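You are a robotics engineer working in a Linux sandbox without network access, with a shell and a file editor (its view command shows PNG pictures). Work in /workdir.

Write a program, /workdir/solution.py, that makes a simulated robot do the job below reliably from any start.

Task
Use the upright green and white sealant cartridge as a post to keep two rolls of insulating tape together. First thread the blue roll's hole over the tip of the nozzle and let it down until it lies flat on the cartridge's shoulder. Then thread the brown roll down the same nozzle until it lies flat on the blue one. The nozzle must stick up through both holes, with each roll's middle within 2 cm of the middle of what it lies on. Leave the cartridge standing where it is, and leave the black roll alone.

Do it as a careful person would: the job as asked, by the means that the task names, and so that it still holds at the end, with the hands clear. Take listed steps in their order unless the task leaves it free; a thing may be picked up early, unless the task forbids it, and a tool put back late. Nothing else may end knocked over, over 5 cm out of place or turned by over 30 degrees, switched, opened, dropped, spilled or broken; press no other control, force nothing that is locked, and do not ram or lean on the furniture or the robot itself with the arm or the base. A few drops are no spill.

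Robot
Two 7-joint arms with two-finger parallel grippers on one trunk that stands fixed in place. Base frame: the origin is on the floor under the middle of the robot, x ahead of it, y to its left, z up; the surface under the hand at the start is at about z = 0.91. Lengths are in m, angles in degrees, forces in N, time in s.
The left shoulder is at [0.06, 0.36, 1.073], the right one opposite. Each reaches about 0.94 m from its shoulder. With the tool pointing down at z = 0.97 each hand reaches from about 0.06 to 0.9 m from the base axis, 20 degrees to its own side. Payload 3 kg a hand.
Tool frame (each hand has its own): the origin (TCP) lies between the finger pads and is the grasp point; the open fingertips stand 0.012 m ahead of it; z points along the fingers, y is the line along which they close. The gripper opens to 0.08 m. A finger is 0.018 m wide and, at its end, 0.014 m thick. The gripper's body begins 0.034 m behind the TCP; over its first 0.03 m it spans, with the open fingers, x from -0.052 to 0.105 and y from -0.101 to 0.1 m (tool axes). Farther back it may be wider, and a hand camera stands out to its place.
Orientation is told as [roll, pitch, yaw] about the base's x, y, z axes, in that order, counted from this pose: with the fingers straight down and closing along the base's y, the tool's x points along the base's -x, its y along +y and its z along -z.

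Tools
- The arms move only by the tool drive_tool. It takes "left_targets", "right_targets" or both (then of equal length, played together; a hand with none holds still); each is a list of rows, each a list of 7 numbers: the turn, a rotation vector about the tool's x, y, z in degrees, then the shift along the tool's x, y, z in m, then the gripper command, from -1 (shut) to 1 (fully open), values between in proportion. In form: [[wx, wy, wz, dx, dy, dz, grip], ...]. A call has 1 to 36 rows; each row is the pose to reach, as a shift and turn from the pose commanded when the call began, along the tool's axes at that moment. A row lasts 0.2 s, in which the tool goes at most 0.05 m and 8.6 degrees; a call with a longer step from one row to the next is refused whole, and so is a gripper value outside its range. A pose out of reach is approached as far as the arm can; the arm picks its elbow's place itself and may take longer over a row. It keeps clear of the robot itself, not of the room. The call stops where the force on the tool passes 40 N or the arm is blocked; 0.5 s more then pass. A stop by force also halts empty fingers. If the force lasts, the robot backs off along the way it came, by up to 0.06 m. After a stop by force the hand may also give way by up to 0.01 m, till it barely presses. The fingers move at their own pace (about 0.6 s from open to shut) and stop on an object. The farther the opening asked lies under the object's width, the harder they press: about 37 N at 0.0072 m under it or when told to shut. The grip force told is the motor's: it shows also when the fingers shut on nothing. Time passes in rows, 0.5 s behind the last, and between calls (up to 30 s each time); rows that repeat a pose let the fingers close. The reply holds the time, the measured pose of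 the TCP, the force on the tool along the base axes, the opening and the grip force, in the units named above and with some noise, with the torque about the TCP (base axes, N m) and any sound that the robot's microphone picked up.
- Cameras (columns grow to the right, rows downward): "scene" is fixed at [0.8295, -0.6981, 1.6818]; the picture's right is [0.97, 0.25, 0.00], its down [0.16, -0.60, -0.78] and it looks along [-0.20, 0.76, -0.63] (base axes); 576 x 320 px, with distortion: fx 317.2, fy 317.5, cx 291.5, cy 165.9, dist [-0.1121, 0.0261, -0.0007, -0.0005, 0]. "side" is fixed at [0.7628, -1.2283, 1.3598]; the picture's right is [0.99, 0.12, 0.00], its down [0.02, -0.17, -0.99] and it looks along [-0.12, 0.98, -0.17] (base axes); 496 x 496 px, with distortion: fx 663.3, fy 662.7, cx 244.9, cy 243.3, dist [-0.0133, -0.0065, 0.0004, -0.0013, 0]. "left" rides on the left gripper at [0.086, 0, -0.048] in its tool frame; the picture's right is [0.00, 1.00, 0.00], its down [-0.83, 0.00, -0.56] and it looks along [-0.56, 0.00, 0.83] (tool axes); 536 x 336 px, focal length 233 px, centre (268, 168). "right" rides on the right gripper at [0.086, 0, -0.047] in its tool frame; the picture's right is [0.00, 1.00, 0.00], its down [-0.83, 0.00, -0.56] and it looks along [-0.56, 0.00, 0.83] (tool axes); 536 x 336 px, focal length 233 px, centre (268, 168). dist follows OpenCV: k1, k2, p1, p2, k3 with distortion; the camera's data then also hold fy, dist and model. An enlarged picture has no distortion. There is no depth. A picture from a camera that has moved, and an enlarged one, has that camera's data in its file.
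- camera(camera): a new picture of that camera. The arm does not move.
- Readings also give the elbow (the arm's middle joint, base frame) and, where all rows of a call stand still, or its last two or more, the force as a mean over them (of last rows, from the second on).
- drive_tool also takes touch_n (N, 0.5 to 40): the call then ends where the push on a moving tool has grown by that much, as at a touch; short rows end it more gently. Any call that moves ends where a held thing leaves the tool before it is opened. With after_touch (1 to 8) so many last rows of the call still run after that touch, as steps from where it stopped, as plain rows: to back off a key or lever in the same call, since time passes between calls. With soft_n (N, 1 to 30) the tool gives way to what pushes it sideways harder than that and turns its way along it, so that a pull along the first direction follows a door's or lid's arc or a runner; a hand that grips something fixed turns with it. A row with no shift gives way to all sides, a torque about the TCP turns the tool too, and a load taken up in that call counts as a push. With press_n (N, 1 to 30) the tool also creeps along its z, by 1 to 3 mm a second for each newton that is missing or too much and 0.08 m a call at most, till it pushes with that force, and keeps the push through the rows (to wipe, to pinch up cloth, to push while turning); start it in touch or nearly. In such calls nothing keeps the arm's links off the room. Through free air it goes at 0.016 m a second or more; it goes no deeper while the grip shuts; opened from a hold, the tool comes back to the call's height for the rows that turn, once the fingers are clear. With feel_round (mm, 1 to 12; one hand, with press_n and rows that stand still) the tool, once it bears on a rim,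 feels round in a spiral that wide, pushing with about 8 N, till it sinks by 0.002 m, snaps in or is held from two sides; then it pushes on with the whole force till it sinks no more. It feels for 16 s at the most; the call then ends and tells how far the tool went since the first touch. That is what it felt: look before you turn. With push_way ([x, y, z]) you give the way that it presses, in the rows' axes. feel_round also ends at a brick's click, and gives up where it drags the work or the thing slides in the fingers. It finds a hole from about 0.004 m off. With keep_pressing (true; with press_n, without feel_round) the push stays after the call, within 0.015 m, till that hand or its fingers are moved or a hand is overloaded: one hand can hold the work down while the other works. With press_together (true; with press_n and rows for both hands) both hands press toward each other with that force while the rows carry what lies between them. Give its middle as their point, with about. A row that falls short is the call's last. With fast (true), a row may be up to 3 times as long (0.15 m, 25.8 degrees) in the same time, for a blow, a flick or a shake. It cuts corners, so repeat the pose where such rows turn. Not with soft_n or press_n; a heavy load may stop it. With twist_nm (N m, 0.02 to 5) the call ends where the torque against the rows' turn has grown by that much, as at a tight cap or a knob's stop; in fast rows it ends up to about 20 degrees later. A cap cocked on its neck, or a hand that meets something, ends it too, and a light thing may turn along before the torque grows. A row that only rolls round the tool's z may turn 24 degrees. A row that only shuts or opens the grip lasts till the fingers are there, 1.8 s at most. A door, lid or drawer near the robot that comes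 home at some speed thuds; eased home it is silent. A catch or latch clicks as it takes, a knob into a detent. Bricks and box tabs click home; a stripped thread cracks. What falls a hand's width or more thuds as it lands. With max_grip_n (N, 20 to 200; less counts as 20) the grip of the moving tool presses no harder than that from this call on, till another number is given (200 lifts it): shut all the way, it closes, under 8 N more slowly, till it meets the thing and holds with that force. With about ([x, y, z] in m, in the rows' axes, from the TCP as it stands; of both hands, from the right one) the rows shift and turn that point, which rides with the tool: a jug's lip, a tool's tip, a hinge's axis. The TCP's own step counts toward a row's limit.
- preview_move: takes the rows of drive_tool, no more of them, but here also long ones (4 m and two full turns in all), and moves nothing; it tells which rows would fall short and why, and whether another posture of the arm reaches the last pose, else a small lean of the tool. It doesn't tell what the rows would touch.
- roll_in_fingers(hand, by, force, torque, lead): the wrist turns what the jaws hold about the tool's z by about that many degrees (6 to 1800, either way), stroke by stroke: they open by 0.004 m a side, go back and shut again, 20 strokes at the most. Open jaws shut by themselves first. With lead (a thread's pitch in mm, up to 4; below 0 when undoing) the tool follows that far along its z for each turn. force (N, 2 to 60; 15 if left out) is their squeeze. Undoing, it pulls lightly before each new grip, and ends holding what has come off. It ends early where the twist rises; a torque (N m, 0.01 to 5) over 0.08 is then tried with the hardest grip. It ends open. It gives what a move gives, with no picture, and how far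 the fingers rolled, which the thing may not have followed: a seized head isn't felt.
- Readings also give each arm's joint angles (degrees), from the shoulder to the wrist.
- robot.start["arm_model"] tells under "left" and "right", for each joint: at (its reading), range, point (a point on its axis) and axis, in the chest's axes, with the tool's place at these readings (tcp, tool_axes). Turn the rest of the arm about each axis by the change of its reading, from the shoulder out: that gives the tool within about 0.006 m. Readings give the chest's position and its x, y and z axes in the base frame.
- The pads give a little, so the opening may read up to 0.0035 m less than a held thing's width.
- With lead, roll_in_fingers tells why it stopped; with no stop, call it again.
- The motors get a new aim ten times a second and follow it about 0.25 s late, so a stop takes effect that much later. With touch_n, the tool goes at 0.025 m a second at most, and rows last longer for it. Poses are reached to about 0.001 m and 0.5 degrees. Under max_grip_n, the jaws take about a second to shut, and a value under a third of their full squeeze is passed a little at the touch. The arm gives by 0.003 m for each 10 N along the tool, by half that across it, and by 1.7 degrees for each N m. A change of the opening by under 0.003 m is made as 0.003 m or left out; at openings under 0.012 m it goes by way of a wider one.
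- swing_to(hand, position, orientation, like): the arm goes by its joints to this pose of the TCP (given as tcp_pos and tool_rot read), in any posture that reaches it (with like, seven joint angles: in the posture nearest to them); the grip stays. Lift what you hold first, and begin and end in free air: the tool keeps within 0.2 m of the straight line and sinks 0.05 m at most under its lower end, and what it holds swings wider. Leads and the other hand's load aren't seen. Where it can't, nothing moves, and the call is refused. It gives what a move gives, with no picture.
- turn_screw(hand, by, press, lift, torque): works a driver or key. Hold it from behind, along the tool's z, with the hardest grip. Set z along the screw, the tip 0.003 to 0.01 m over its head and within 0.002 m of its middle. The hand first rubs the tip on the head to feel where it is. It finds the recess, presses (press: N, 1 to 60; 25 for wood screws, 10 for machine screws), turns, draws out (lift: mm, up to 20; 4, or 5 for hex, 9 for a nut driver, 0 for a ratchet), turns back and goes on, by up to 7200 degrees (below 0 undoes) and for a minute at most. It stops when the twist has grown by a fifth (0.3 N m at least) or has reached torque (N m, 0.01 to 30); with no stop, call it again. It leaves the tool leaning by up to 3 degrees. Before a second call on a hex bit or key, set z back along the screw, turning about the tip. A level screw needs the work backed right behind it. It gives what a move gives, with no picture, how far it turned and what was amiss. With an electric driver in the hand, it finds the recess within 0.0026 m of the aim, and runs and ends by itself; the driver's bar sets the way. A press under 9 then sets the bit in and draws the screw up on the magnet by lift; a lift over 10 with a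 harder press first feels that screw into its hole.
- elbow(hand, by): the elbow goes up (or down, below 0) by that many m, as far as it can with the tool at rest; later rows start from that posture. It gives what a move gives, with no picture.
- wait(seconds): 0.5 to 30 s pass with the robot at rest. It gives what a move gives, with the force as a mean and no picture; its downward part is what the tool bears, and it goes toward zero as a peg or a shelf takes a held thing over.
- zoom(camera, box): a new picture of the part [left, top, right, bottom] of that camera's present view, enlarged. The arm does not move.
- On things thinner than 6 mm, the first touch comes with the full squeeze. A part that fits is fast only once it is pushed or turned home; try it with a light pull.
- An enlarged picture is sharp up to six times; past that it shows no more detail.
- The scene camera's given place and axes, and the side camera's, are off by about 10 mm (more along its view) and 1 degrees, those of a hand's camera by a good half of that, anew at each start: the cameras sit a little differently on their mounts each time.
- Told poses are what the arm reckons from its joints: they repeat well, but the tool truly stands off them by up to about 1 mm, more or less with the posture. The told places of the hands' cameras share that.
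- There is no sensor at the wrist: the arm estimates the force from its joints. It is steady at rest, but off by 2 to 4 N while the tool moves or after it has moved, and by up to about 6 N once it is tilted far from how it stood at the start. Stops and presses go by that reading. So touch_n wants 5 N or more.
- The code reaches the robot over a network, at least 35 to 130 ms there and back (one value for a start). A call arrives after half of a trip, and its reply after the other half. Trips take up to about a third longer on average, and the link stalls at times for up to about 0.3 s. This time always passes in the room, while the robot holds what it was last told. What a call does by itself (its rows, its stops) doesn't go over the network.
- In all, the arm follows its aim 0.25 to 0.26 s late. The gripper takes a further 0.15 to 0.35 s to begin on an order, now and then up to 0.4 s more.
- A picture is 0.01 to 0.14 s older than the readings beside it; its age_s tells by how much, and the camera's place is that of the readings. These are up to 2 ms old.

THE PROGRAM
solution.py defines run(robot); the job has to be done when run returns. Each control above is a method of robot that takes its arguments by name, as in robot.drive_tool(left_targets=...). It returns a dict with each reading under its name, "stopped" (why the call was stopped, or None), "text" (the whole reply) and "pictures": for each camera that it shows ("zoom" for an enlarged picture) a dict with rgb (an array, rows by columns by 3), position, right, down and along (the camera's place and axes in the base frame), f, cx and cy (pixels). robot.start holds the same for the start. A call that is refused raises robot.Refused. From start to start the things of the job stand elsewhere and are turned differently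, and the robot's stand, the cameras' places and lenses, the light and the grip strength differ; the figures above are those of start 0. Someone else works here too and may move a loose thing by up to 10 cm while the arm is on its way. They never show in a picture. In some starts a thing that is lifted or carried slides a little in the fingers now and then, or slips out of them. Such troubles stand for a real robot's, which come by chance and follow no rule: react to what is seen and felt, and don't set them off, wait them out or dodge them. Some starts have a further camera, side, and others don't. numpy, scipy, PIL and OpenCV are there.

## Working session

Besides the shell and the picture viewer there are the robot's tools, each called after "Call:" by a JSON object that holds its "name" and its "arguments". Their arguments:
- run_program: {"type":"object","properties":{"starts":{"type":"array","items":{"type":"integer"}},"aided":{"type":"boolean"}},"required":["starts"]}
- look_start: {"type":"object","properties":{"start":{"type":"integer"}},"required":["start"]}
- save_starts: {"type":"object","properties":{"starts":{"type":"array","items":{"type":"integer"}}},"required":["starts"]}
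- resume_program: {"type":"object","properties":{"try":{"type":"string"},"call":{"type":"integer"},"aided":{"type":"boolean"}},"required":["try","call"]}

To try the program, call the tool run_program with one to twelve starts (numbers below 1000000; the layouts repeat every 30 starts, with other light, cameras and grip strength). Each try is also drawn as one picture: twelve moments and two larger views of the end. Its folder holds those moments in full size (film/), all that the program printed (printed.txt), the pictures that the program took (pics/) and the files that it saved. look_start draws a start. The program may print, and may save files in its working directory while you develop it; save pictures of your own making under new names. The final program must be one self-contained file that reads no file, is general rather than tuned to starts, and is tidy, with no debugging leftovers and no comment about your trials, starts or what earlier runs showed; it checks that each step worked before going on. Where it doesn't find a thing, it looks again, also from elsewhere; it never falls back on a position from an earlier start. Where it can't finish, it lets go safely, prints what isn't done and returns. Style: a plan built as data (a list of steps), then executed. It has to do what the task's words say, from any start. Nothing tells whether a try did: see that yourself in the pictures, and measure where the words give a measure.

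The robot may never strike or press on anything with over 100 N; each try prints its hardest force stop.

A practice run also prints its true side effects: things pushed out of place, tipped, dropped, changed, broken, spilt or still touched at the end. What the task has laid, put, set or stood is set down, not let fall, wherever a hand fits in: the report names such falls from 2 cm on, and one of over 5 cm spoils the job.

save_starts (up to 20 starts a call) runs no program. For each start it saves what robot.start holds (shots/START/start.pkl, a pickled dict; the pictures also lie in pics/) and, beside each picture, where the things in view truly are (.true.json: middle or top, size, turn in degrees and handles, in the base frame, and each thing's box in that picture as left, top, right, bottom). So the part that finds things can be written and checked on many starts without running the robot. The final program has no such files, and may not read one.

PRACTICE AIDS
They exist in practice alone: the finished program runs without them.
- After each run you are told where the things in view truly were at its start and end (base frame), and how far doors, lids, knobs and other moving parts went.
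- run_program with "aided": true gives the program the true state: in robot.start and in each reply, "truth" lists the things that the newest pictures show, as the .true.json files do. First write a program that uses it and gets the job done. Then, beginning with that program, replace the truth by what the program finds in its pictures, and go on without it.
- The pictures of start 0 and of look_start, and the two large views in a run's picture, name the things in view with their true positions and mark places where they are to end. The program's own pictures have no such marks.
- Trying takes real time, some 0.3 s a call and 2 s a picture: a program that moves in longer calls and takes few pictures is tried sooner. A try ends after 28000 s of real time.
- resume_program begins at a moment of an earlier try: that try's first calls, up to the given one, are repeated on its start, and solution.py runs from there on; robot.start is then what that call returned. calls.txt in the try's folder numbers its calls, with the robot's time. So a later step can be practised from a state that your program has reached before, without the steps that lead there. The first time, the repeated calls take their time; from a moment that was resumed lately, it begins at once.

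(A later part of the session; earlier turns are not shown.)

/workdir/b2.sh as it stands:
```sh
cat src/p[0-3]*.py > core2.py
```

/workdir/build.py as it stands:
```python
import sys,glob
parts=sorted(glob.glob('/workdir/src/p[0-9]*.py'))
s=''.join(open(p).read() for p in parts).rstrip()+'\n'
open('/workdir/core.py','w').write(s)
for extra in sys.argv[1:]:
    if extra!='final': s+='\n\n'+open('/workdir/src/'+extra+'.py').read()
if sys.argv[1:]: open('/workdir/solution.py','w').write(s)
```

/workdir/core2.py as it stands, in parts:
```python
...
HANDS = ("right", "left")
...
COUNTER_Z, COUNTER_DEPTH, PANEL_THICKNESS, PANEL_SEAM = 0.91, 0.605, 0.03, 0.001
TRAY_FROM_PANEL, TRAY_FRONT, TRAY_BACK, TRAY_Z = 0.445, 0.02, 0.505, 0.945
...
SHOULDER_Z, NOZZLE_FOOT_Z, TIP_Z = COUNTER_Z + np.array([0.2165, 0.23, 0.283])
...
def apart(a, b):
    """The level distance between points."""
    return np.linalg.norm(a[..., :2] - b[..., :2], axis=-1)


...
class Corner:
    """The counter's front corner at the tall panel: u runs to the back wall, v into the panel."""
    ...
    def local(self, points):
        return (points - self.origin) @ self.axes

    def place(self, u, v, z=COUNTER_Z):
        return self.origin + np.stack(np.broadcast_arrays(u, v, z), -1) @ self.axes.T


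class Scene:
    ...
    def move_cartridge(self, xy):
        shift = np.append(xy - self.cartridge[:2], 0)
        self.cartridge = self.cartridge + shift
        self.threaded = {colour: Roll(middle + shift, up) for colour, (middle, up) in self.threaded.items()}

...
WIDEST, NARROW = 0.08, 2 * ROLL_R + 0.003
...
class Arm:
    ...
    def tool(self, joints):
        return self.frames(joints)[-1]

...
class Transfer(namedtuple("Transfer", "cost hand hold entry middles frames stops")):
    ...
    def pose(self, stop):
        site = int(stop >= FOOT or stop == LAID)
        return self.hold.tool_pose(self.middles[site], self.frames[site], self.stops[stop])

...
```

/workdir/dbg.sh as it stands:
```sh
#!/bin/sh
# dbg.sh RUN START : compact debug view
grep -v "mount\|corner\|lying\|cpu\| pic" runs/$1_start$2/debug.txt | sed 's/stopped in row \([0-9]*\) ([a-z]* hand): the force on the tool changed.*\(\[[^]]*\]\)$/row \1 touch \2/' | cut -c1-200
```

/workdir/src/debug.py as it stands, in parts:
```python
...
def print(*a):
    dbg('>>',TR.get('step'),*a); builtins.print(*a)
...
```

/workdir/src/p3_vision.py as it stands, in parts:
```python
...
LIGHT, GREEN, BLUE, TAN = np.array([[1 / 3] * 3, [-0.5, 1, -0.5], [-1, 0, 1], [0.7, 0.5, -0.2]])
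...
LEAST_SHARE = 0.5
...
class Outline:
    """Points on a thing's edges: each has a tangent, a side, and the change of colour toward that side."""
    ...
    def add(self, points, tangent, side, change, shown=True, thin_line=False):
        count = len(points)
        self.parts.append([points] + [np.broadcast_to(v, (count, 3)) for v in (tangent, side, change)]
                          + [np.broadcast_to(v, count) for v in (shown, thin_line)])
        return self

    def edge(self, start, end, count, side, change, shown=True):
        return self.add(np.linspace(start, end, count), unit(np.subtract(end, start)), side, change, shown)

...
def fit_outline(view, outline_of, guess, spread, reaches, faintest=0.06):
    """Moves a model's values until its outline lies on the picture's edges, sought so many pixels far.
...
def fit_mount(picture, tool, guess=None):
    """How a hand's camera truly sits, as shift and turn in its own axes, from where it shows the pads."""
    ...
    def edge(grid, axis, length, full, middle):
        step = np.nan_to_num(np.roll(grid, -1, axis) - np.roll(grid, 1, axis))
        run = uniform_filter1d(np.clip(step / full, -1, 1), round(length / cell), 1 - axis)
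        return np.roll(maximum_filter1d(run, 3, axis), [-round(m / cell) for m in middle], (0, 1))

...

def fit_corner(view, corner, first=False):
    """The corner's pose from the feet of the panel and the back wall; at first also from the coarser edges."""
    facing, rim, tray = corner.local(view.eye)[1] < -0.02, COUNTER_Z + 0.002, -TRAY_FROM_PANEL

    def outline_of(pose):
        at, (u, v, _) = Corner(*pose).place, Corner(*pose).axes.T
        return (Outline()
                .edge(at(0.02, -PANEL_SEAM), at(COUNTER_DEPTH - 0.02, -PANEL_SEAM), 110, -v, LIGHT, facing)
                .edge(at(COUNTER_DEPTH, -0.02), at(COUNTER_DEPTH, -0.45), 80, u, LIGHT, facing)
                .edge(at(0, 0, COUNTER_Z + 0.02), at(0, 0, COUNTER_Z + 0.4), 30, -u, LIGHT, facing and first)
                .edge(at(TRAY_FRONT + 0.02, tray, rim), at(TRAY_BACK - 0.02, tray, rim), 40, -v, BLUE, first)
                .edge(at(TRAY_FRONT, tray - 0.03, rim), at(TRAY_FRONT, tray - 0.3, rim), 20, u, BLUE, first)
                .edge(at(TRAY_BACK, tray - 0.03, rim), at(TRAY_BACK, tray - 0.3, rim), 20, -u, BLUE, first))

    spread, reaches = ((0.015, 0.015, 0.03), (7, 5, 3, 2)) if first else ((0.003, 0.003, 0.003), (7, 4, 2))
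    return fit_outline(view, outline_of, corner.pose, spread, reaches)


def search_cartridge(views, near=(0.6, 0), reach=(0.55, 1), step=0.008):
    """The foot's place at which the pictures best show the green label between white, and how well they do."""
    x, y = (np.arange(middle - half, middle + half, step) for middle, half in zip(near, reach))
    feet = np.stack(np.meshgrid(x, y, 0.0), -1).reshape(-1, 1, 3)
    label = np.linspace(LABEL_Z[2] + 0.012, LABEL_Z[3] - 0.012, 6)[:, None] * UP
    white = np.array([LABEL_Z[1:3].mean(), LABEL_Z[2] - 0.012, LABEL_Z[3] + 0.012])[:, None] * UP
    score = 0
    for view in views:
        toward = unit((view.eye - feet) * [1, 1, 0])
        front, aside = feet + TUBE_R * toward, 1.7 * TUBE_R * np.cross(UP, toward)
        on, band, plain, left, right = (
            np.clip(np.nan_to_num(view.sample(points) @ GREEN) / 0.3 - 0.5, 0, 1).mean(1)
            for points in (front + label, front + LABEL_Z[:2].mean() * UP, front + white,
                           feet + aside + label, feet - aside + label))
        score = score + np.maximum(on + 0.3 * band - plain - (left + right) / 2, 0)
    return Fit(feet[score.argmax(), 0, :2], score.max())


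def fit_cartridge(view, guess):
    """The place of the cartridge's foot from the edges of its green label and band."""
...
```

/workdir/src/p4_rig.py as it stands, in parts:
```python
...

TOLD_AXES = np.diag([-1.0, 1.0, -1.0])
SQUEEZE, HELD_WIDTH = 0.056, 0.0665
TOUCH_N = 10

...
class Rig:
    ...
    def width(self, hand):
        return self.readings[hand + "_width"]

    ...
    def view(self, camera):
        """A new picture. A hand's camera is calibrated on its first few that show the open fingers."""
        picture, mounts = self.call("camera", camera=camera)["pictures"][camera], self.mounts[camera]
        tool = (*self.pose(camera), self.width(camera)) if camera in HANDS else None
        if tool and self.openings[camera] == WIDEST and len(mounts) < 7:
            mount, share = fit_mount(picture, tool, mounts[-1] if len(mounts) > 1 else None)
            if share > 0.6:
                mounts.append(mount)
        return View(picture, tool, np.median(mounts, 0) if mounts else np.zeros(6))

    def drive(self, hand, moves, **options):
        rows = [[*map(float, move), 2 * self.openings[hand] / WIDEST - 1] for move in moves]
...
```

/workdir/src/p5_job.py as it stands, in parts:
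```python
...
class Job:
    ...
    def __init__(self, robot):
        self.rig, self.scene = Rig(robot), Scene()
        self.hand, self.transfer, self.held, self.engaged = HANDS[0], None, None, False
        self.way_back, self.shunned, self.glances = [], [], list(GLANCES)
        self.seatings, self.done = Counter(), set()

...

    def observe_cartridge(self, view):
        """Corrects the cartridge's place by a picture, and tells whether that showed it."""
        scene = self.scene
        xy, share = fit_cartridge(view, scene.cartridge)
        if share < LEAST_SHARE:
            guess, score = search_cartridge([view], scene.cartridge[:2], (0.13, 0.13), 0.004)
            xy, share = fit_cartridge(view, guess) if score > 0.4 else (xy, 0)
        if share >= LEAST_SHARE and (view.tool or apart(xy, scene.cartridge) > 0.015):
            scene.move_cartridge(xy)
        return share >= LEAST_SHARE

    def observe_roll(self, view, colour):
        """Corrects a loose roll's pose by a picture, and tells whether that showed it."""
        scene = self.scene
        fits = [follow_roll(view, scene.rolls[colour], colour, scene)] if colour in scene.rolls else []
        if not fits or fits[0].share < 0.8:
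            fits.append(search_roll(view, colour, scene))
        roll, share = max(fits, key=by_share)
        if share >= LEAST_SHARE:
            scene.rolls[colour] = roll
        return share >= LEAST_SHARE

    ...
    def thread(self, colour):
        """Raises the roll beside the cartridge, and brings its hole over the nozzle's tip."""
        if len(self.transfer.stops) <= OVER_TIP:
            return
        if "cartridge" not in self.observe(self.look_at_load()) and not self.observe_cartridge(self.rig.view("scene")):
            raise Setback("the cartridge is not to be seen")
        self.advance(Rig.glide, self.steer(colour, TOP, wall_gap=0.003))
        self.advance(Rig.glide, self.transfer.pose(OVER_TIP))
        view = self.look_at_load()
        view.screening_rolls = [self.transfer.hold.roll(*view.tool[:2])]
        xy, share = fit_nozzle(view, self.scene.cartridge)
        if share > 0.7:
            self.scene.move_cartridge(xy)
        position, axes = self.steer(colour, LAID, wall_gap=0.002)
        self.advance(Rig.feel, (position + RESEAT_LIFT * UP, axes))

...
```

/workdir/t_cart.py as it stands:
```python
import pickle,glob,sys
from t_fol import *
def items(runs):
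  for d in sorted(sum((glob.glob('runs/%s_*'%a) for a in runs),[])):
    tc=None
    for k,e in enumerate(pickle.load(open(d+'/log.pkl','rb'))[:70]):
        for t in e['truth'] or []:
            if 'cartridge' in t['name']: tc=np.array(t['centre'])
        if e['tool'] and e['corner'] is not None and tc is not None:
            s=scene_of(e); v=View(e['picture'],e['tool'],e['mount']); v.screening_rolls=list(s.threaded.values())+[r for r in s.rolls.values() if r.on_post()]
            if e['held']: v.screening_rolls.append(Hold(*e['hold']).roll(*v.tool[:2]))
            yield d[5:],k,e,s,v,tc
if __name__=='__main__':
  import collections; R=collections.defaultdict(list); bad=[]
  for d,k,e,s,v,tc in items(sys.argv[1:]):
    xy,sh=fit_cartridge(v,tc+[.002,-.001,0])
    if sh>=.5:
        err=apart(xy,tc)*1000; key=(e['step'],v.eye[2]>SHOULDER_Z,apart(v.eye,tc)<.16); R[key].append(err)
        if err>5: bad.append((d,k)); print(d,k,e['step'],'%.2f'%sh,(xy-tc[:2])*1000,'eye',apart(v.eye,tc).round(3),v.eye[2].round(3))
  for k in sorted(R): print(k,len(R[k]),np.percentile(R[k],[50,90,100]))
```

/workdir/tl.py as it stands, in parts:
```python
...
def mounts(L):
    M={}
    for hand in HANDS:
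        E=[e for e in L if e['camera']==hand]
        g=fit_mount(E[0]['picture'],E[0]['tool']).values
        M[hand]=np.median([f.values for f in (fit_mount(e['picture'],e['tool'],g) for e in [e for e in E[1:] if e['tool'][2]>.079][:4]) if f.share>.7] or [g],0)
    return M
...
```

```bash
cd /workdir && export OMP_NUM_THREADS=1 && python3 - <<'E'
p='src/p3_vision.py'; s=open(p).read()
a=s.index('def fit_corner'); b=s.index('def search_cartridge')
s=s[:a]+'''def fit_corner(view, corner, first=False):
    """The corner's pose from the near feet of the panel and the back wall; at first from all edges in view."""
    facing, rim, tray = corner.local(view.eye)[1] < -0.02, COUNTER_Z + 0.002, -TRAY_FROM_PANEL
    panel_foot = np.linspace((0.02, -PANEL_SEAM), (COUNTER_DEPTH - 0.02, -PANEL_SEAM), 110).T
    wall_foot = np.linspace((COUNTER_DEPTH, -0.02), (COUNTER_DEPTH, -0.45), 80).T
    panel_shown, wall_shown = (facing & (first | (np.linalg.norm(corner.place(*foot) - view.eye, axis=1) < 0.4))
                               for foot in (panel_foot, wall_foot))

    def outline_of(pose):
        at, (u, v, _) = Corner(*pose).place, Corner(*pose).axes.T
        return (Outline()
                .add(at(*panel_foot), u, -v, LIGHT, panel_shown)
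                .add(at(*wall_foot), v, u, LIGHT, wall_shown)
                .edge(at(0, 0, COUNTER_Z + 0.02), at(0, 0, COUNTER_Z + 0.4), 30, -u, LIGHT, facing and first)
                .edge(at(TRAY_FRONT + 0.02, tray, rim), at(TRAY_BACK - 0.02, tray, rim), 40, -v, BLUE, first)
                .edge(at(TRAY_FRONT, tray - 0.03, rim), at(TRAY_FRONT, tray - 0.3, rim), 20, u, BLUE, first)
                .edge(at(TRAY_BACK, tray - 0.03, rim), at(TRAY_BACK, tray - 0.3, rim), 20, -u, BLUE, first))

    spread, reaches = ((0.015, 0.015, 0.03), (7, 5, 3, 2)) if first else ((0.003, 0.003, 0.003), (7, 4, 2))
    return fit_outline(view, outline_of, corner.pose, spread, reaches)


'''+s[b:]
open(p,'w').write(s)
p='src/p4_rig.py'; s=open(p).read()
s=s.replace('''TOLD_AXES = np.diag([-1.0, 1.0, -1.0])
''','''TOLD_AXES = np.diag([-1.0, 1.0, -1.0])
CAMERA_ON_HAND = np.array([0.086, 0, -0.047])
''')
s=s.replace('''        tool = (*self.pose(camera), self.width(camera)) if camera in HANDS else None
        if tool and self.openings[camera] == WIDEST and len(mounts) < 7:
            mount, share = fit_mount(picture, tool, mounts[-1] if len(mounts) > 1 else None)
            if share > 0.6:
                mounts.append(mount)
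''','''        tool = (*self.pose(camera), self.width(camera)) if camera in HANDS else None
        if tool:
            picture["position"] = tool[0] + tool[1] @ CAMERA_ON_HAND
        if tool and self.openings[camera] == WIDEST and len(mounts) < 5:
            mount, share = fit_mount(picture, tool, mounts[-1] if len(mounts) > 1 else None)
            if share > 0.6:
                mounts.append(mount)
''')
open(p,'w').write(s)
p='src/p5_job.py'; s=open(p).read()
a=s.index('    def observe_cartridge'); b=s.index('    def observe_roll')
s=s[:a]+'''    def observe_cartridge(self, view):
        """Corrects the cartridge's place by a picture, and tells whether that showed it.

        Once it has been seen from close by, a far or high view counts only if it shows it somewhere else.
        """
        scene = self.scene
        here, around = (search_cartridge([view], scene.cartridge[:2], (reach, reach), 0.004) for reach in (0.016, 0.13))
        moved = around.share > max(0.4, 2 * here.share)
        xy, share = fit_cartridge(view, around.values if moved else scene.cartridge)
        close = view.eye[2] < SHOULDER_Z and apart(view.eye, xy) < 0.16
        if share >= LEAST_SHARE and (moved or close or view.tool and not self.seen_closely):
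            scene.move_cartridge(xy)
            self.seen_closely = close
        return share >= LEAST_SHARE or here.share > 0.25

'''+s[b:]
s=s.replace('''        self.hand, self.transfer, self.held, self.engaged = HANDS[0], None, None, False
''','''        self.hand, self.transfer, self.held = HANDS[0], None, None
        self.engaged = self.seen_closely = False
''')
s=s.replace('''            self.scene.move_cartridge(xy)
        position, axes = self.steer''','''            self.scene.move_cartridge(xy)
            self.seen_closely = True
        position, axes = self.steer''')
open(p,'w').write(s)
E
cp core2.py core_old.py; sh b2.sh
cat > t_cor.py <<'E'
from t_cart import *
import core_old, itertools
for d,grp in itertools.groupby(items(sys.argv[1:]),key=lambda r:r[0]):
    grp=list(grp); out={}
    for name,f in(('old',core_old.fit_corner),('new',fit_corner)):
        c=grp[0][3].corner; G=[]
        for _,k,e,s,v,tc in grp:
            if e['step'] in('thread','set_down') and not (v.eye[2]<SHOULDER_Z): continue
            v.cartridge=s.cartridge
            p,sh=f(v,c)
            if sh>=.5: c=Corner(*p)
            G.append((np.array([COUNTER_DEPTH,0])-c.local(tc)[:2])*1000)
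        G=np.array(G); out[name]=G
    print(d,*['%s first %s last %s range %s |'%(n,G[0],G[-1],np.ptp(G,axis=0)) for n,G in out.items()])
E
timeout 560 python3 t_cor.py 019 020 021
```

```text
019_start0 old first [157.2 183.5] last [157.6 185.8] range [6.3 3.9] | new first [157.2 183.4] last [156.7 184.3] range [0.9 1.4] |
019_start1 old first [372.3 228. ] last [368.7 228.4] range [11.5  4.7] | new first [372.2 227.7] last [372.4 228.7] range [0.3 1.5] |
019_start2 old first [446.3  30.4] last [446.1  30.5] range [0.5 1. ] | new first [441.6  30.3] last [441.7  31. ] range [0.1 0.9] |
019_start3 old first [124.6  98.8] last [124.5  99.2] range [2.3 1.6] | new first [124.2  98.7] last [126.5  99.3] range [2.4 1. ] |
020_start10 old first [433.  334.4] last [424.3 337. ] range [8.9 3.5] | new first [432.2 326.6] last [433.  333.4] range [0.8 6.8] |
020_start11 old first [200.1  37.1] last [201.   37.3] range [2.9 2.7] | new first [201.   39.1] last [201.6  39. ] range [0.6 1. ] |
020_start12 old first [367.3  32.3] last [367.4  33.2] range [0.2 3.1] | new first [367.3  32.4] last [367.4  33.2] range [0.1 3.1] |
020_start13 old first [200.1  77.7] last [199.9  77.4] range [2.  2.6] | new first [205.8  81.9] last [201.3  79.9] range [4.6 3.1] |
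020_start14 old first [298.6 142.5] last [279.3 146.3] range [19.3  3.8] | new first [300.6 143.4] last [299.3 145. ] range [1.3 1.6] |
020_start15 old first [151.5 119.3] last [154.  122.7] range [7.  5.5] | new first [149.3 125.3] last [158.6 124.2] range [9.8 5.3] |
020_start4 old first [158.7 126.6] last [159.9 127.6] range [1.6 1.8] | new first [166.2 128.1] last [160.8 127.8] range [5.4 1.3] |
020_start5 old first [292.8  66.2] last [291.3  66.8] range [3.1 3.2] | new first [284.4  65.6] last [284.8  69. ] range [0.4 3.7] |
020_start6 old first [325.8 250.2] last [329.2 256.7] range [5.5 6.5] | new first [325.8 250.2] last [330.1 255.1] range [4.3 5.3] |
020_start7 old first [ 28.2 258.2] last [ 30.8 259.2] range [2.8 1.1] | new first [ 28.2 258.2] last [ 30.7 257.8] range [2.7 1.1] |
020_start8 old first [255.1  36.7] last [256.   37.5] range [1.2 2.7] | new first [260.7  39.3] last [254.9  39.4] range [5.9 1.3] |
020_start9 old first [270.5  69.7] last [271.3  69.6] range [2.9 1.7] | new first [280.3  70.3] last [280.  70.] range [0.3 0.4] |
021_start12 old first [367.3  32.4] last [357.9  29.3] range [9.6 4.3] | new first [367.3  32.5] last [367.4  32.5] range [0.1 2.8] |
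021_start16 old first [480.  268.9] last [480.6 281. ] range [ 0.8 12.4] | new first [479.5 264.7] last [479.7 268.8] range [0.1 4.1] |
021_start17 old first [338.8 175.7] last [341.2 177.9] range [2.9 3.9] | new first [338.6 183.2] last [339.7 174.8] range [2.6 8.6] |
021_start18 old first [417.   81.4] last [399.   67.5] range [19.  18.5] | new first [417.   81.4] last [417.7  78.5] range [0.7 3.6] |
021_start19 old first [450.  194.9] last [429.4 196.9] range [26.1  8.7] | new first [454.1 194.6] last [455.8 193.9] range [2.3 8. ] |
021_start20 old first [132.1 285.4] last [135.3 283.9] range [6.  4.6] | new first [134.5 293.2] last [135.9 293.2] range [2.3 0.4] |
021_start21 old first [123.  195.3] last [122.6 198.3] range [9.4 5.2] | new first [126. 185.] last [122.7 196.8] range [ 5.3 11.8] |
021_start22 old first [283.   28.3] last [282.   28.8] range [ 2.1 11.7] | new first [284.1  21.8] last [284.3  31.6] range [0.3 9.8] |
021_start23 old first [568.5 182.9] last [565.9 185.4] range [4.4 2.6] | new first [569.2 182.3] last [565.7 184.2] range [4.6 2.1] |
021_start24 old first [510.5 258.8] last [511.2 258.3] range [1.6 2.5] | new first [504.7 254.2] last [506.2 258.3] range [1.8 6.7] |
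021_start25 old first [398.5  99.1] last [395.3  98.3] range [3.4 2.8] | new first [398.3  99. ] last [398.3  98.5] range [0.1 1.6] |
021_start26 old first [549.4 349.8] last [549.4 356.7] range [0.7 7.6] | new first [540.9 349.9] last [548.8 349.2] range [8.5 0.8] |
```

```bash
cd /workdir && python3 build.py debug && python3 -c "import ast;ast.parse(open('solution.py').read())" && awk 'length>120' core.py
```

```text
(no output)
```

Call:
{"name": "run_program", "arguments": {"starts": [27,28,29,18,20,22,36,49,66,79], "aided": true}}

```text
start 27: the program ran to its end; ended at 127 s after 73 calls; force stops 0; side effects: none; picture: runs/022_start27/film.png
truly, at the start (base frame, m): roll of insulating tape middle [0.747, 0.154, 0.919], turned 133.0 degrees; caulk cartridge middle [0.765, 0.006, 1.051], turned -146.0 degrees; roll of insulating tape middle [0.705, -0.131, 0.919], turned 7.0 degrees
truly, at the end (base frame, m): roll of insulating tape middle [0.766, 0.006, 1.136], turned 121.0 degrees; caulk cartridge middle [0.765, 0.006, 1.051], turned -146.0 degrees; roll of insulating tape middle [0.765, 0.005, 1.155], turned 62.0 degrees
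Done: both rolls lie on the cartridge, with the nozzle through their holes.

start 28: the program ran to its end; ended at 193 s after 150 calls; force stops 0; side effects: none; picture: runs/022_start28/film.png
truly, at the start (base frame, m): roll of insulating tape middle [0.777, 0.014, 0.919], turned 62.0 degrees; caulk cartridge middle [0.925, 0.027, 1.051], turned 83.0 degrees; roll of insulating tape middle [0.703, -0.133, 0.919], turned -119.0 degrees
truly, at the end (base frame, m): roll of insulating tape middle [0.926, 0.027, 1.136], turned 41.0 degrees; caulk cartridge middle [0.925, 0.027, 1.051], turned 83.0 degrees; roll of insulating tape middle [0.923, 0.028, 1.155], turned -115.0 degrees; roll of insulating tape middle [0.887, -0.08, 0.919], turned -90.0 degrees
Setback: the way on is not clear
Setback: the brown roll slipped out of the fingers
Setback: the way on is not clear
Setback: the brown roll slipped out of the fingers
Setback: the way on is not clear
Setback: the way on is not clear
Setback: the way on is not clear
Done: both rolls lie on the cartridge, with the nozzle through their holes.

start 29: the program ran to its end; ended at 87 s after 67 calls; force stops 0; side effects: none; picture: runs/022_start29/film.png
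truly, at the start (base frame, m): roll of insulating tape middle [0.792, -0.048, 0.919], turned -117.0 degrees; caulk cartridge middle [0.909, -0.086, 1.051], turned -5.0 degrees; roll of insulating tape middle [0.787, -0.179, 0.919], turned 29.0 degrees
truly, at the end (base frame, m): roll of insulating tape middle [0.909, -0.086, 1.136], turned -105.0 degrees; caulk cartridge middle [0.909, -0.086, 1.051], turned -5.0 degrees; roll of insulating tape middle [0.909, -0.086, 1.155], turned 71.0 degrees; roll of insulating tape middle [1.05, -0.123, 0.919], turned -90.0 degrees
Setback: the brown roll slipped out of the fingers
Done: both rolls lie on the cartridge, with the nozzle through their holes.

start 18: the program ran to its end; ended at 127 s after 66 calls; force stops 0; side effects: none; picture: runs/022_start18/film.png
truly, at the start (base frame, m): roll of insulating tape middle [0.787, 0.011, 0.919], turned 7.0 degrees; caulk cartridge middle [0.877, -0.109, 1.051], turned -92.0 degrees; roll of insulating tape middle [0.63, -0.186, 0.919], turned -89.0 degrees
truly, at the end (base frame, m): roll of insulating tape middle [0.876, -0.11, 1.136], turned 6.0 degrees; caulk cartridge middle [0.877, -0.109, 1.051], turned -92.0 degrees; roll of insulating tape middle [0.876, -0.11, 1.155], turned -39.0 degrees; roll of insulating tape middle [0.828, -0.303, 0.919], turned -135.0 degrees
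Setback: the way on is not clear
Setback: the brown roll is not where it was
Done: both rolls lie on the cartridge, with the nozzle through their holes.

start 20: the program ran to its end; ended at 88 s after 60 calls; force stops 0; side effects: none; picture: runs/022_start20/film.png
truly, at the start (base frame, m): roll of insulating tape middle [0.432, 0.0, 0.919], turned 163.0 degrees; caulk cartridge middle [0.863, -0.073, 1.051], turned -94.0 degrees; roll of insulating tape middle [0.503, -0.125, 0.919], turned -131.0 degrees
truly, at the end (base frame, m): roll of insulating tape middle [0.864, -0.074, 1.136], turned -152.0 degrees; caulk cartridge middle [0.863, -0.073, 1.051], turned -94.0 degrees; roll of insulating tape middle [0.864, -0.074, 1.155], turned -90.0 degrees; roll of insulating tape middle [0.769, -0.08, 0.919], turned -90.0 degrees
Setback: the way on is not clear
Done: both rolls lie on the cartridge, with the nozzle through their holes.

start 22: the program ran to its end; ended at 122 s after 90 calls; force stops 0; side effects: none; picture: runs/022_start22/film.png
truly, at the start (base frame, m): roll of insulating tape middle [0.724, 0.271, 0.919], turned 118.0 degrees; caulk cartridge middle [0.82, 0.383, 1.051], turned 171.0 degrees; roll of insulating tape middle [0.628, 0.038, 0.919], turned -39.0 degrees
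truly, at the end (base frame, m): roll of insulating tape middle [0.82, 0.381, 1.136], turned 119.0 degrees; caulk cartridge middle [0.82, 0.383, 1.051], turned 171.0 degrees; roll of insulating tape middle [0.82, 0.379, 1.155], turned -49.0 degrees; roll of insulating tape middle [0.873, 0.12, 0.919], turned -90.0 degrees
Setback: the blue roll does not lie flat and centred on its seat
Done: both rolls lie on the cartridge, with the nozzle through their holes.

start 36: the program ran to its end; ended at 53 s after 22 calls; force stops 0; side effects: none; picture: runs/022_start36/film.png
truly, at the start (base frame, m): roll of insulating tape middle [0.881, 0.048, 0.919], turned 33.0 degrees; caulk cartridge middle [0.671, -0.04, 1.051], turned 56.0 degrees; roll of insulating tape middle [0.591, -0.183, 0.919], turned 89.0 degrees
truly, at the end (base frame, m): roll of insulating tape middle [0.821, -0.012, 0.919], turned 33.0 degrees; caulk cartridge middle [0.671, -0.04, 1.051], turned 56.0 degrees; roll of insulating tape middle [0.591, -0.183, 0.919], turned 89.0 degrees; roll of insulating tape middle [0.867, -0.08, 0.919], turned -90.0 degrees
Setback: the blue roll is not where it was
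Setback: no clear route for the left arm
Setback: no clear route for the left arm
Setback: no clear route for the left arm
Setback: no clear route for the left arm
Setback: no clear route for the left arm
Setback: no clear route for the left arm
Setback: no clear route for the left arm
Setback: no clear route for the left arm
Setback: no clear route for the left arm
Setback: no clear route for the left arm
Setback: no clear route for the left arm
Setback: no clear route for the left arm
Setback: no clear route for the left arm
Setback: no clear route for the left arm
Setback: no clear route for the left arm
Not done: thread the blue roll onto the nozzle; thread the brown roll onto the blue one

start 49: the program ran to its end; ended at 152 s after 81 calls; force stops 0; side effects: none; picture: runs/022_start49/film.png
truly, at the start (base frame, m): roll of insulating tape middle [0.735, 0.123, 0.919], turned -128.0 degrees; caulk cartridge middle [0.598, -0.034, 1.051], turned 163.0 degrees; roll of insulating tape middle [0.496, -0.038, 0.919], turned -64.0 degrees
truly, at the end (base frame, m): roll of insulating tape middle [0.597, -0.034, 1.136], turned -127.0 degrees; caulk cartridge middle [0.598, -0.034, 1.051], turned 163.0 degrees; roll of insulating tape middle [0.597, -0.034, 1.155], turned -74.0 degrees
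Done: both rolls lie on the cartridge, with the nozzle through their holes.

start 66: the program ran to its end; ended at 655 s after 169 calls; force stops 0; side effects: none; picture: runs/022_start66/film.png
truly, at the start (base frame, m): roll of insulating tape middle [0.881, 0.048, 0.919], turned 33.0 degrees; caulk cartridge middle [0.671, -0.04, 1.051], turned 56.0 degrees; roll of insulating tape middle [0.591, -0.183, 0.919], turned 89.0 degrees
truly, at the end (base frame, m): roll of insulating tape middle [0.881, 0.048, 0.919], turned 33.0 degrees; caulk cartridge middle [0.671, -0.04, 1.051], turned 56.0 degrees; roll of insulating tape middle [0.591, -0.183, 0.919], turned 89.0 degrees; roll of insulating tape middle [0.867, -0.08, 0.919], turned -90.0 degrees
Setback: the left hand met something on its way
Setback: the blue roll is not where it was
Setback: the way on is not clear
Setback: the blue roll is not where it was
Setback: the way on is not clear
Setback: the left hand met something on its way
Setback: the left hand met something on its way
Setback: the way on is not clear
Setback: the left hand met something on its way
Setback: the blue roll is not where it was
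Setback: the blue roll is not where it was
Setback: the blue roll is not where it was
Setback: the blue roll is not where it was
Setback: the blue roll is not where it was
Setback: the blue roll is not where it was
Setback: the left hand met something on its way
Not done: thread the blue roll onto the nozzle; thread the brown roll onto the blue one

start 79: the program ran to its end; ended at 203 s after 99 calls; force stops 0; side effects: none; picture: runs/022_start79/film.png
truly, at the start (base frame, m): roll of insulating tape middle [0.735, 0.123, 0.919], turned -128.0 degrees; caulk cartridge middle [0.598, -0.034, 1.051], turned 163.0 degrees; roll of insulating tape middle [0.496, -0.038, 0.919], turned -64.0 degrees
truly, at the end (base frame, m): roll of insulating tape middle [0.599, -0.034, 1.136], turned -109.0 degrees; caulk cartridge middle [0.598, -0.034, 1.051], turned 163.0 degrees; roll of insulating tape middle [0.597, -0.033, 1.155], turned -34.0 degrees
Setback: the blue roll is not where it was laid
Setback: the brown roll slipped out of the fingers
Done: both rolls lie on the cartridge, with the nozzle through their holes.
```

```bash
cd /workdir && ./dbg.sh 022 36 | head -60; echo ======; ./dbg.sh 022 66 | head -120
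```

```text
     cart 0.67 [-4.1  1.3]
     cart 0.82 [-5.9 -1.9]
     cart 0.81 [-14.1 -37.2]
PLAN l-33 cost 44.3 135>90 RELAY [77.8 -0.3 92. ] n=7 foot [0.  3.5] lean 0 entry [ 59.4  71.2 -94.1  58.7  99.4  79.9 -46. ]
   drift [ 62.3   0.7 -21.1  75.2  29.   74.3  -1.7] [-11.8  -0.   11.8  -0.1  -0.1   0.1   0.1]
     search blue 0.00 [14.3  3.5 25. ] 90/0
     roll blue unseen
     roll blue [-1.1 -0.3  0.5] 0/0
     search blue 0.00 [14.4 53.3  0.5] 0/0
     roll blue unseen
     cart 0.81 [-5.6 -2. ]
>> approach Setback: the blue roll is not where it was
  grip 0.080 t=49.3 w 80.0 F 0.0 z 954.2 [-0.7 -0.2  1.1] [-0.7  0.5  0.4] gap 0.7
     search blue 0.00 [ 16.5 -19.   25. ] 90/0
     roll blue unseen
     search blue 0.85 [-9.1 -1.1  0.5] 0/0
     roll blue [-9.1 -1.1  0.5] 0/0
PLAN r47 cost 24.5 88>100 post n=9 foot [  9.  -18.2] lean 0 entry [13.  41.4 -9.  53.9 53.1 80.6 92. ]
>> approach Setback: no clear route for the left arm
PLAN r47 cost 24.5 88>100 post n=9 foot [  9.  -18.2] lean 0 entry [13.  41.4 -9.  53.9 53.1 80.6 92. ]
>> approach Setback: no clear route for the left arm
PLAN r47 cost 24.5 88>100 post n=9 foot [  9.  -18.2] lean 0 entry [13.  41.4 -9.  53.9 53.1 80.6 92. ]
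>> approach Setback: no clear route for the left arm
PLAN r47 cost 24.5 88>100 post n=9 foot [  9.  -18.2] lean 0 entry [13.  41.4 -9.  53.9 53.1 80.6 92. ]
>> approach Setback: no clear route for the left arm
PLAN r47 cost 24.5 88>100 post n=9 foot [  9.  -18.2] lean 0 entry [13.  41.4 -9.  53.9 53.1 80.6 92. ]
>> approach Setback: no clear route for the left arm
PLAN r47 cost 24.5 88>100 post n=9 foot [  9.  -18.2] lean 0 entry [13.  41.4 -9.  53.9 53.1 80.6 92. ]
>> approach Setback: no clear route for the left arm
PLAN r47 cost 24.5 88>100 post n=9 foot [  9.  -18.2] lean 0 entry [13.  41.4 -9.  53.9 53.1 80.6 92. ]
>> approach Setback: no clear route for the left arm
PLAN r47 cost 24.5 88>100 post n=9 foot [  9.  -18.2] lean 0 entry [13.  41.4 -9.  53.9 53.1 80.6 92. ]
>> approach Setback: no clear route for the left arm
PLAN r47 cost 24.5 88>100 post n=9 foot [  9.  -18.2] lean 0 entry [13.  41.4 -9.  53.9 53.1 80.6 92. ]
>> approach Setback: no clear route for the left arm
PLAN r47 cost 24.5 88>100 post n=9 foot [  9.  -18.2] lean 0 entry [13.  41.4 -9.  53.9 53.1 80.6 92. ]
>> approach Setback: no clear route for the left arm
PLAN r47 cost 24.5 88>100 post n=9 foot [  9.  -18.2] lean 0 entry [13.  41.4 -9.  53.9 53.1 80.6 92. ]
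>> approach Setback: no clear route for the left arm
PLAN r47 cost 24.5 88>100 post n=9 foot [  9.  -18.2] lean 0 entry [13.  41.4 -9.  53.9 53.1 80.6 92. ]
>> approach Setback: no clear route for the left arm
PLAN r47 cost 24.5 88>100 post n=9 foot [  9.  -18.2] lean 0 entry [13.  41.4 -9.  53.9 53.1 80.6 92. ]
>> approach Setback: no clear route for the left arm
PLAN r47 cost 24.5 88>100 post n=9 foot [  9.  -18.2] lean 0 entry [13.  41.4 -9.  53.9 53.1 80.6 92. ]
>> approach Setback: no clear route for the left arm
PLAN r47 cost 24.5 88>100 post n=9 foot [  9.  -18.2] lean 0 entry [13.  41.4 -9.  53.9 53.1 80.6 92. ]
>> approach Setback: no clear route for the left arm
>> approach Not done: thread the blue roll onto the nozzle; thread the brown roll onto the blue one
======
     cart 0.86 [1.3 5.6]
     cart 0.61 [-4.5 -1.2]
     cart 0.79 [ 1.2 18.4]
PLAN l-33 cost 43.4 138>92 RELAY [80.8 -0.5 92. ] n=7 foot [0.  3.5] lean 0 entry [ 57.8  73.8 -97.6  57.1 102.8  80.8 -43. ]
   drift [55.9  9.7 -5.7 70.6 39.9 47.   7.2] [ 46.6  10.9 -64.4  -2.4  25.8  11.   -7.3]
     search blue 0.00 [  7.9 -12.9  25. ] 90/0
     roll blue unseen
     roll blue [-0.2  0.2  0.5] 0/0
   STOP approach 48.2 drive_tool stopped in row 3 (left hand): the arm was blocked (forearm on something outside); the commanded pose is now the measured one [-2.5  1.8 -0.3]
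>> approach Setback: the left hand met something on its way
  grip 0.080 t=49.1 w 79.9 F 0.1 z 955.9 [-2.5  1.8 -0.3] [-2.5  1.8 -0.2] gap 3.7
PLAN l-33 cost 43.6 135>90 RELAY [78.5 -0.4 92. ] n=7 foot [0.  3.5] lean 0 entry [ 59.9  75.2 -89.8  66.1 106.7  82.6 -67.3]
     roll blue [-0.8  0.6  0.5] 0/0
     roll blue [-0.1 -0.1  0.5] 0/0
     search blue 0.00 [-5.7 10.1  0.5] 0/0
     roll blue unseen
     cart 0.77 [-4.5 -1.3]
>> approach Setback: the blue roll is not where it was
  grip 0.080 t=88.7 w 79.9 F 0.1 z 953.4 [-2.2 -0.1  1.1] [-2.4  0.   0.9] gap 2.4
     search blue 0.00 [14.1  2.9 25. ] 90/0
     roll blue unseen
     search blue 1.00 [-5.1 -0.   0.5] 0/0
     roll blue [-5.1 -0.   0.5] 0/0
PLAN l-33 cost 37.7 132>103 RELAY [81.4  0.7 92. ] n=7 foot [0.  3.5] lean 0 entry [ 58.5  68.9 -90.4  57.8  96.7  79.2 -48.6]
     search blue 0.00 [22.6 -4.5 25. ] 90/0
     roll blue unseen
     roll blue [-0.2  0.2  0.5] 0/0
>> approach Setback: the way on is not clear
  grip 0.080 t=127.4 w 79.9 F 0.1 z 1024.6 [-2.1 -1.5  1.5] [-2.1 -2.   1.6] gap 5.5
PLAN l-33 cost 44.6 135>90 RELAY [78.5 -0.4 92. ] n=7 foot [0.  3.5] lean 0 entry [ 59.9  75.2 -89.7  66.1 106.6  82.6 -67.3]
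     roll blue [-0.7  0.7  0.5] 0/0
     roll blue [-0.2  0.2  0.5] 0/0
     search blue 0.00 [-22.1  29.8   0.5] 0/0
     roll blue unseen
     cart 0.78 [-4.4 -1.3]
>> approach Setback: the blue roll is not where it was
  grip 0.080 t=168.1 w 79.9 F 0.1 z 953.3 [-1.2  0.4  2.4] [-1.5 -0.2  2.7] gap 2.1
     search blue 0.00 [14.2  2.3 25. ] 90/0
     roll blue unseen
     search blue 1.00 [-5.2 -0.   0.5] 0/0
     roll blue [-5.2 -0.   0.5] 0/0
PLAN l-33 cost 39.3 132>103 RELAY [81.3  0.7 92. ] n=7 foot [0.  3.5] lean 0 entry [ 70.9  71.4 -88.5  81.4 100.   74.4 -61.7]
     roll blue [-0.7  1.   0.5] 0/0
     roll blue [ 0.2 -0.1  0.5] 0/0
>> approach Setback: the way on is not clear
  grip 0.080 t=206.7 w 79.9 F 0.0 z 984.6 [-2.4 -0.2  1.7] [-2.5 -0.5  1.4] gap 5.4
PLAN l-33 cost 45.2 135>90 RELAY [78.5 -0.4 92. ] n=7 foot [0.  3.5] lean 0 entry [ 59.8  74.3 -88.5  65.8 105.4  81.8 -67.4]
     roll blue [-0.5  0.1  0.5] 0/0
     roll blue [ 0.1 -0.2  0.5] 0/0
   STOP approach 245.8 drive_tool stopped in row 2 (left hand): the arm was blocked (forearm on something outside); the commanded pose is now the measured one [-2.8  0.1  0.6]
>> approach Setback: the left hand met something on its way
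  grip 0.080 t=246.8 w 79.9 F 0.0 z 955.1 [-2.8  0.1  0.6] [-3.1  0.   1.1] gap 4.0
PLAN l-33 cost 45.5 135>90 RELAY [78.5 -0.4 92. ] n=7 foot [0.  3.5] lean 0 entry [ 63.3  73.3 -97.9  67.4  96.9  76.7 -36.7]
     roll blue [0.3 0.2 0.5] 0/0
     roll blue [ 0.1 -0.4  0.5] 0/0
   STOP approach 285.6 drive_tool stopped in row 4 (left hand): the arm was blocked (forearm on something outside); the commanded pose is now the measured one [-1.   0.   1.1]
>> approach Setback: the left hand met something on its way
  grip 0.080 t=286.5 w 79.9 F 0.1 z 958.7 [-1.   0.   1.1] [-1.1 -0.2  1. ] gap 4.7
PLAN l-33 cost 48.2 135>90 RELAY [78.5 -0.5 92. ] n=7 foot [0.  3.5] lean 0 entry [ 48.7  80.  -91.7  51.2 101.7  70.  -35.1]
     roll blue [ 0.5 -0.8  0.5] 0/0
     roll blue [ 0.4 -0.7  0.5] 0/0
>> approach Setback: the way on is not clear
  grip 0.080 t=324.1 w 79.9 F 0.0 z 984.2 [-3.  -1.2  2.1] [-3.1 -1.1  2. ] gap 8.0
PLAN l-33 cost 48.0 135>90 RELAY [78.5 -0.5 92. ] n=7 foot [0.  3.5] lean 0 entry [ 54.1  68.5 -90.4  55.1 101.4  86.5 -60.7]
     search blue 0.00 [ 16.2 -20.4  25. ] 90/0
     roll blue unseen
     roll blue [-0.5 -0.1  0.5] 0/0
   STOP approach 364.2 drive_tool stopped in row 4 (left hand): the arm was blocked (forearm on something outside); the commanded pose is now the measured one [-3.8 -1.5  2.5]
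>> approach Setback: the left hand met something on its way
  grip 0.080 t=365.1 w 79.9 F 0.0 z 959.2 [-3.8 -1.5  2.5] [-3.5 -1.2  2.2] gap 3.9
PLAN l-33 cost 48.7 132>88 RELAY [78.4 -0.4 92. ] n=7 foot [0.  3.5] lean 0 entry [ 69.7  77.5 -94.4  80.4 106.8  79.3 -60.4]
     roll blue [0.  0.7 0.5] 0/0
     roll blue [0.1 0.  0.5] 0/0
     search blue 0.00 [-10.    4.4   0.5] 0/0
     roll blue unseen
     cart 0.79 [-4.5 -1.4]
>> approach Setback: the blue roll is not where it was
  grip 0.080 t=406.1 w 79.9 F 0.0 z 954.7 [-2.  -0.2  0.7] [-1.4  0.2  0.7] gap 4.9
     search blue 1.00 [-0.1 -0.   0.5] 0/0
     roll blue [-0.1 -0.   0.5] 0/0
PLAN l-33 cost 49.2 132>87 RELAY [78.5 -0.4 92. ] n=7 foot [0.  3.5] lean 0 entry [ 69.7  77.1 -93.9  80.3 106.3  79.  -60.4]
     roll blue [0.  0.9 0.5] 0/0
     roll blue [-0.1 -0.   0.5] 0/0
     search blue 0.00 [-32.2  19.1   0.5] 0/0
     roll blue unseen
     cart 0.76 [-4.4 -1.3]
>> approach Setback: the blue roll is not where it was
  grip 0.080 t=446.8 w 79.9 F 0.1 z 954.5 [-3.1  0.6  1.3] [-2.9  0.6  0.6] gap 4.4
     search blue 1.00 [-0.5 -0.1  0.5] 0/0
     roll blue [-0.5 -0.1  0.5] 0/0
PLAN l-33 cost 49.1 132>87 RELAY [78.4 -0.4 92. ] n=7 foot [0.  3.5] lean 0 entry [ 69.7  77.6 -94.4  80.4 106.9  79.4 -60.4]
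     roll blue [0.  0.6 0.5] 0/0
     roll blue [0.4 0.2 0.5] 0/0
     search blue 0.00 [-33.3  19.5   0.5] 0/0
     roll blue unseen
     cart 0.77 [-4.4 -1.3]
>> approach Setback: the blue roll is not where it was
  grip 0.080 t=487.3 w 79.9 F 0.1 z 953.9 [-3.5  0.6  1.8] [-3.9  0.8  1.7] gap 5.4
     search blue 1.00 [-0.5  0.4  0.5] 0/0
     roll blue [-0.5  0.4  0.5] 0/0
PLAN l-33 cost 48.5 132>87 RELAY [78.4 -0.4 92. ] n=7 foot [0.  3.5] lean 0 entry [ 69.7  78.2 -95.   80.5 107.5  79.9 -60.3]
     roll blue [-0.3  0.7  0.5] 0/0
     roll blue [ 0.4 -0.2  0.5] 0/0
     search blue 0.00 [-16.2   3.9   0.5] 0/0
     roll blue unseen
     cart 0.79 [-4.5 -1.2]
>> approach Setback: the blue roll is not where it was
  grip 0.080 t=528.4 w 79.9 F 0.1 z 954.0 [-3.8  1.2  0.9] [-3.8  1.2  0.9] gap 5.6
     search blue 1.00 [0.1 0.3 0.5] 0/0
     roll blue [0.1 0.3 0.5] 0/0
PLAN l-33 cost 49.4 135>90 RELAY [78.5 -0.4 92. ] n=7 foot [0.  3.5] lean 0 entry [ 63.3  73.8 -98.5  67.5  97.5  77.1 -36.8]
     roll blue [0.1 0.1 0.5] 0/0
     roll blue [0.2 0.3 0.5] 0/0
     search blue 0.00 [-10.5   5.4   0.5] 0/0
     roll blue unseen
     cart 0.79 [-4.5 -1.3]
>> approach Setback: the blue roll is not where it was
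  grip 0.080 t=569.6 w 79.9 F 0.1 z 955.5 [-2.5  1.4  1.4] [-2.5  1.4  1.7] gap 3.9
     search blue 1.00 [-0.1  0.2  0.5] 0/0
     roll blue [-0.1  0.2  0.5] 0/0
```

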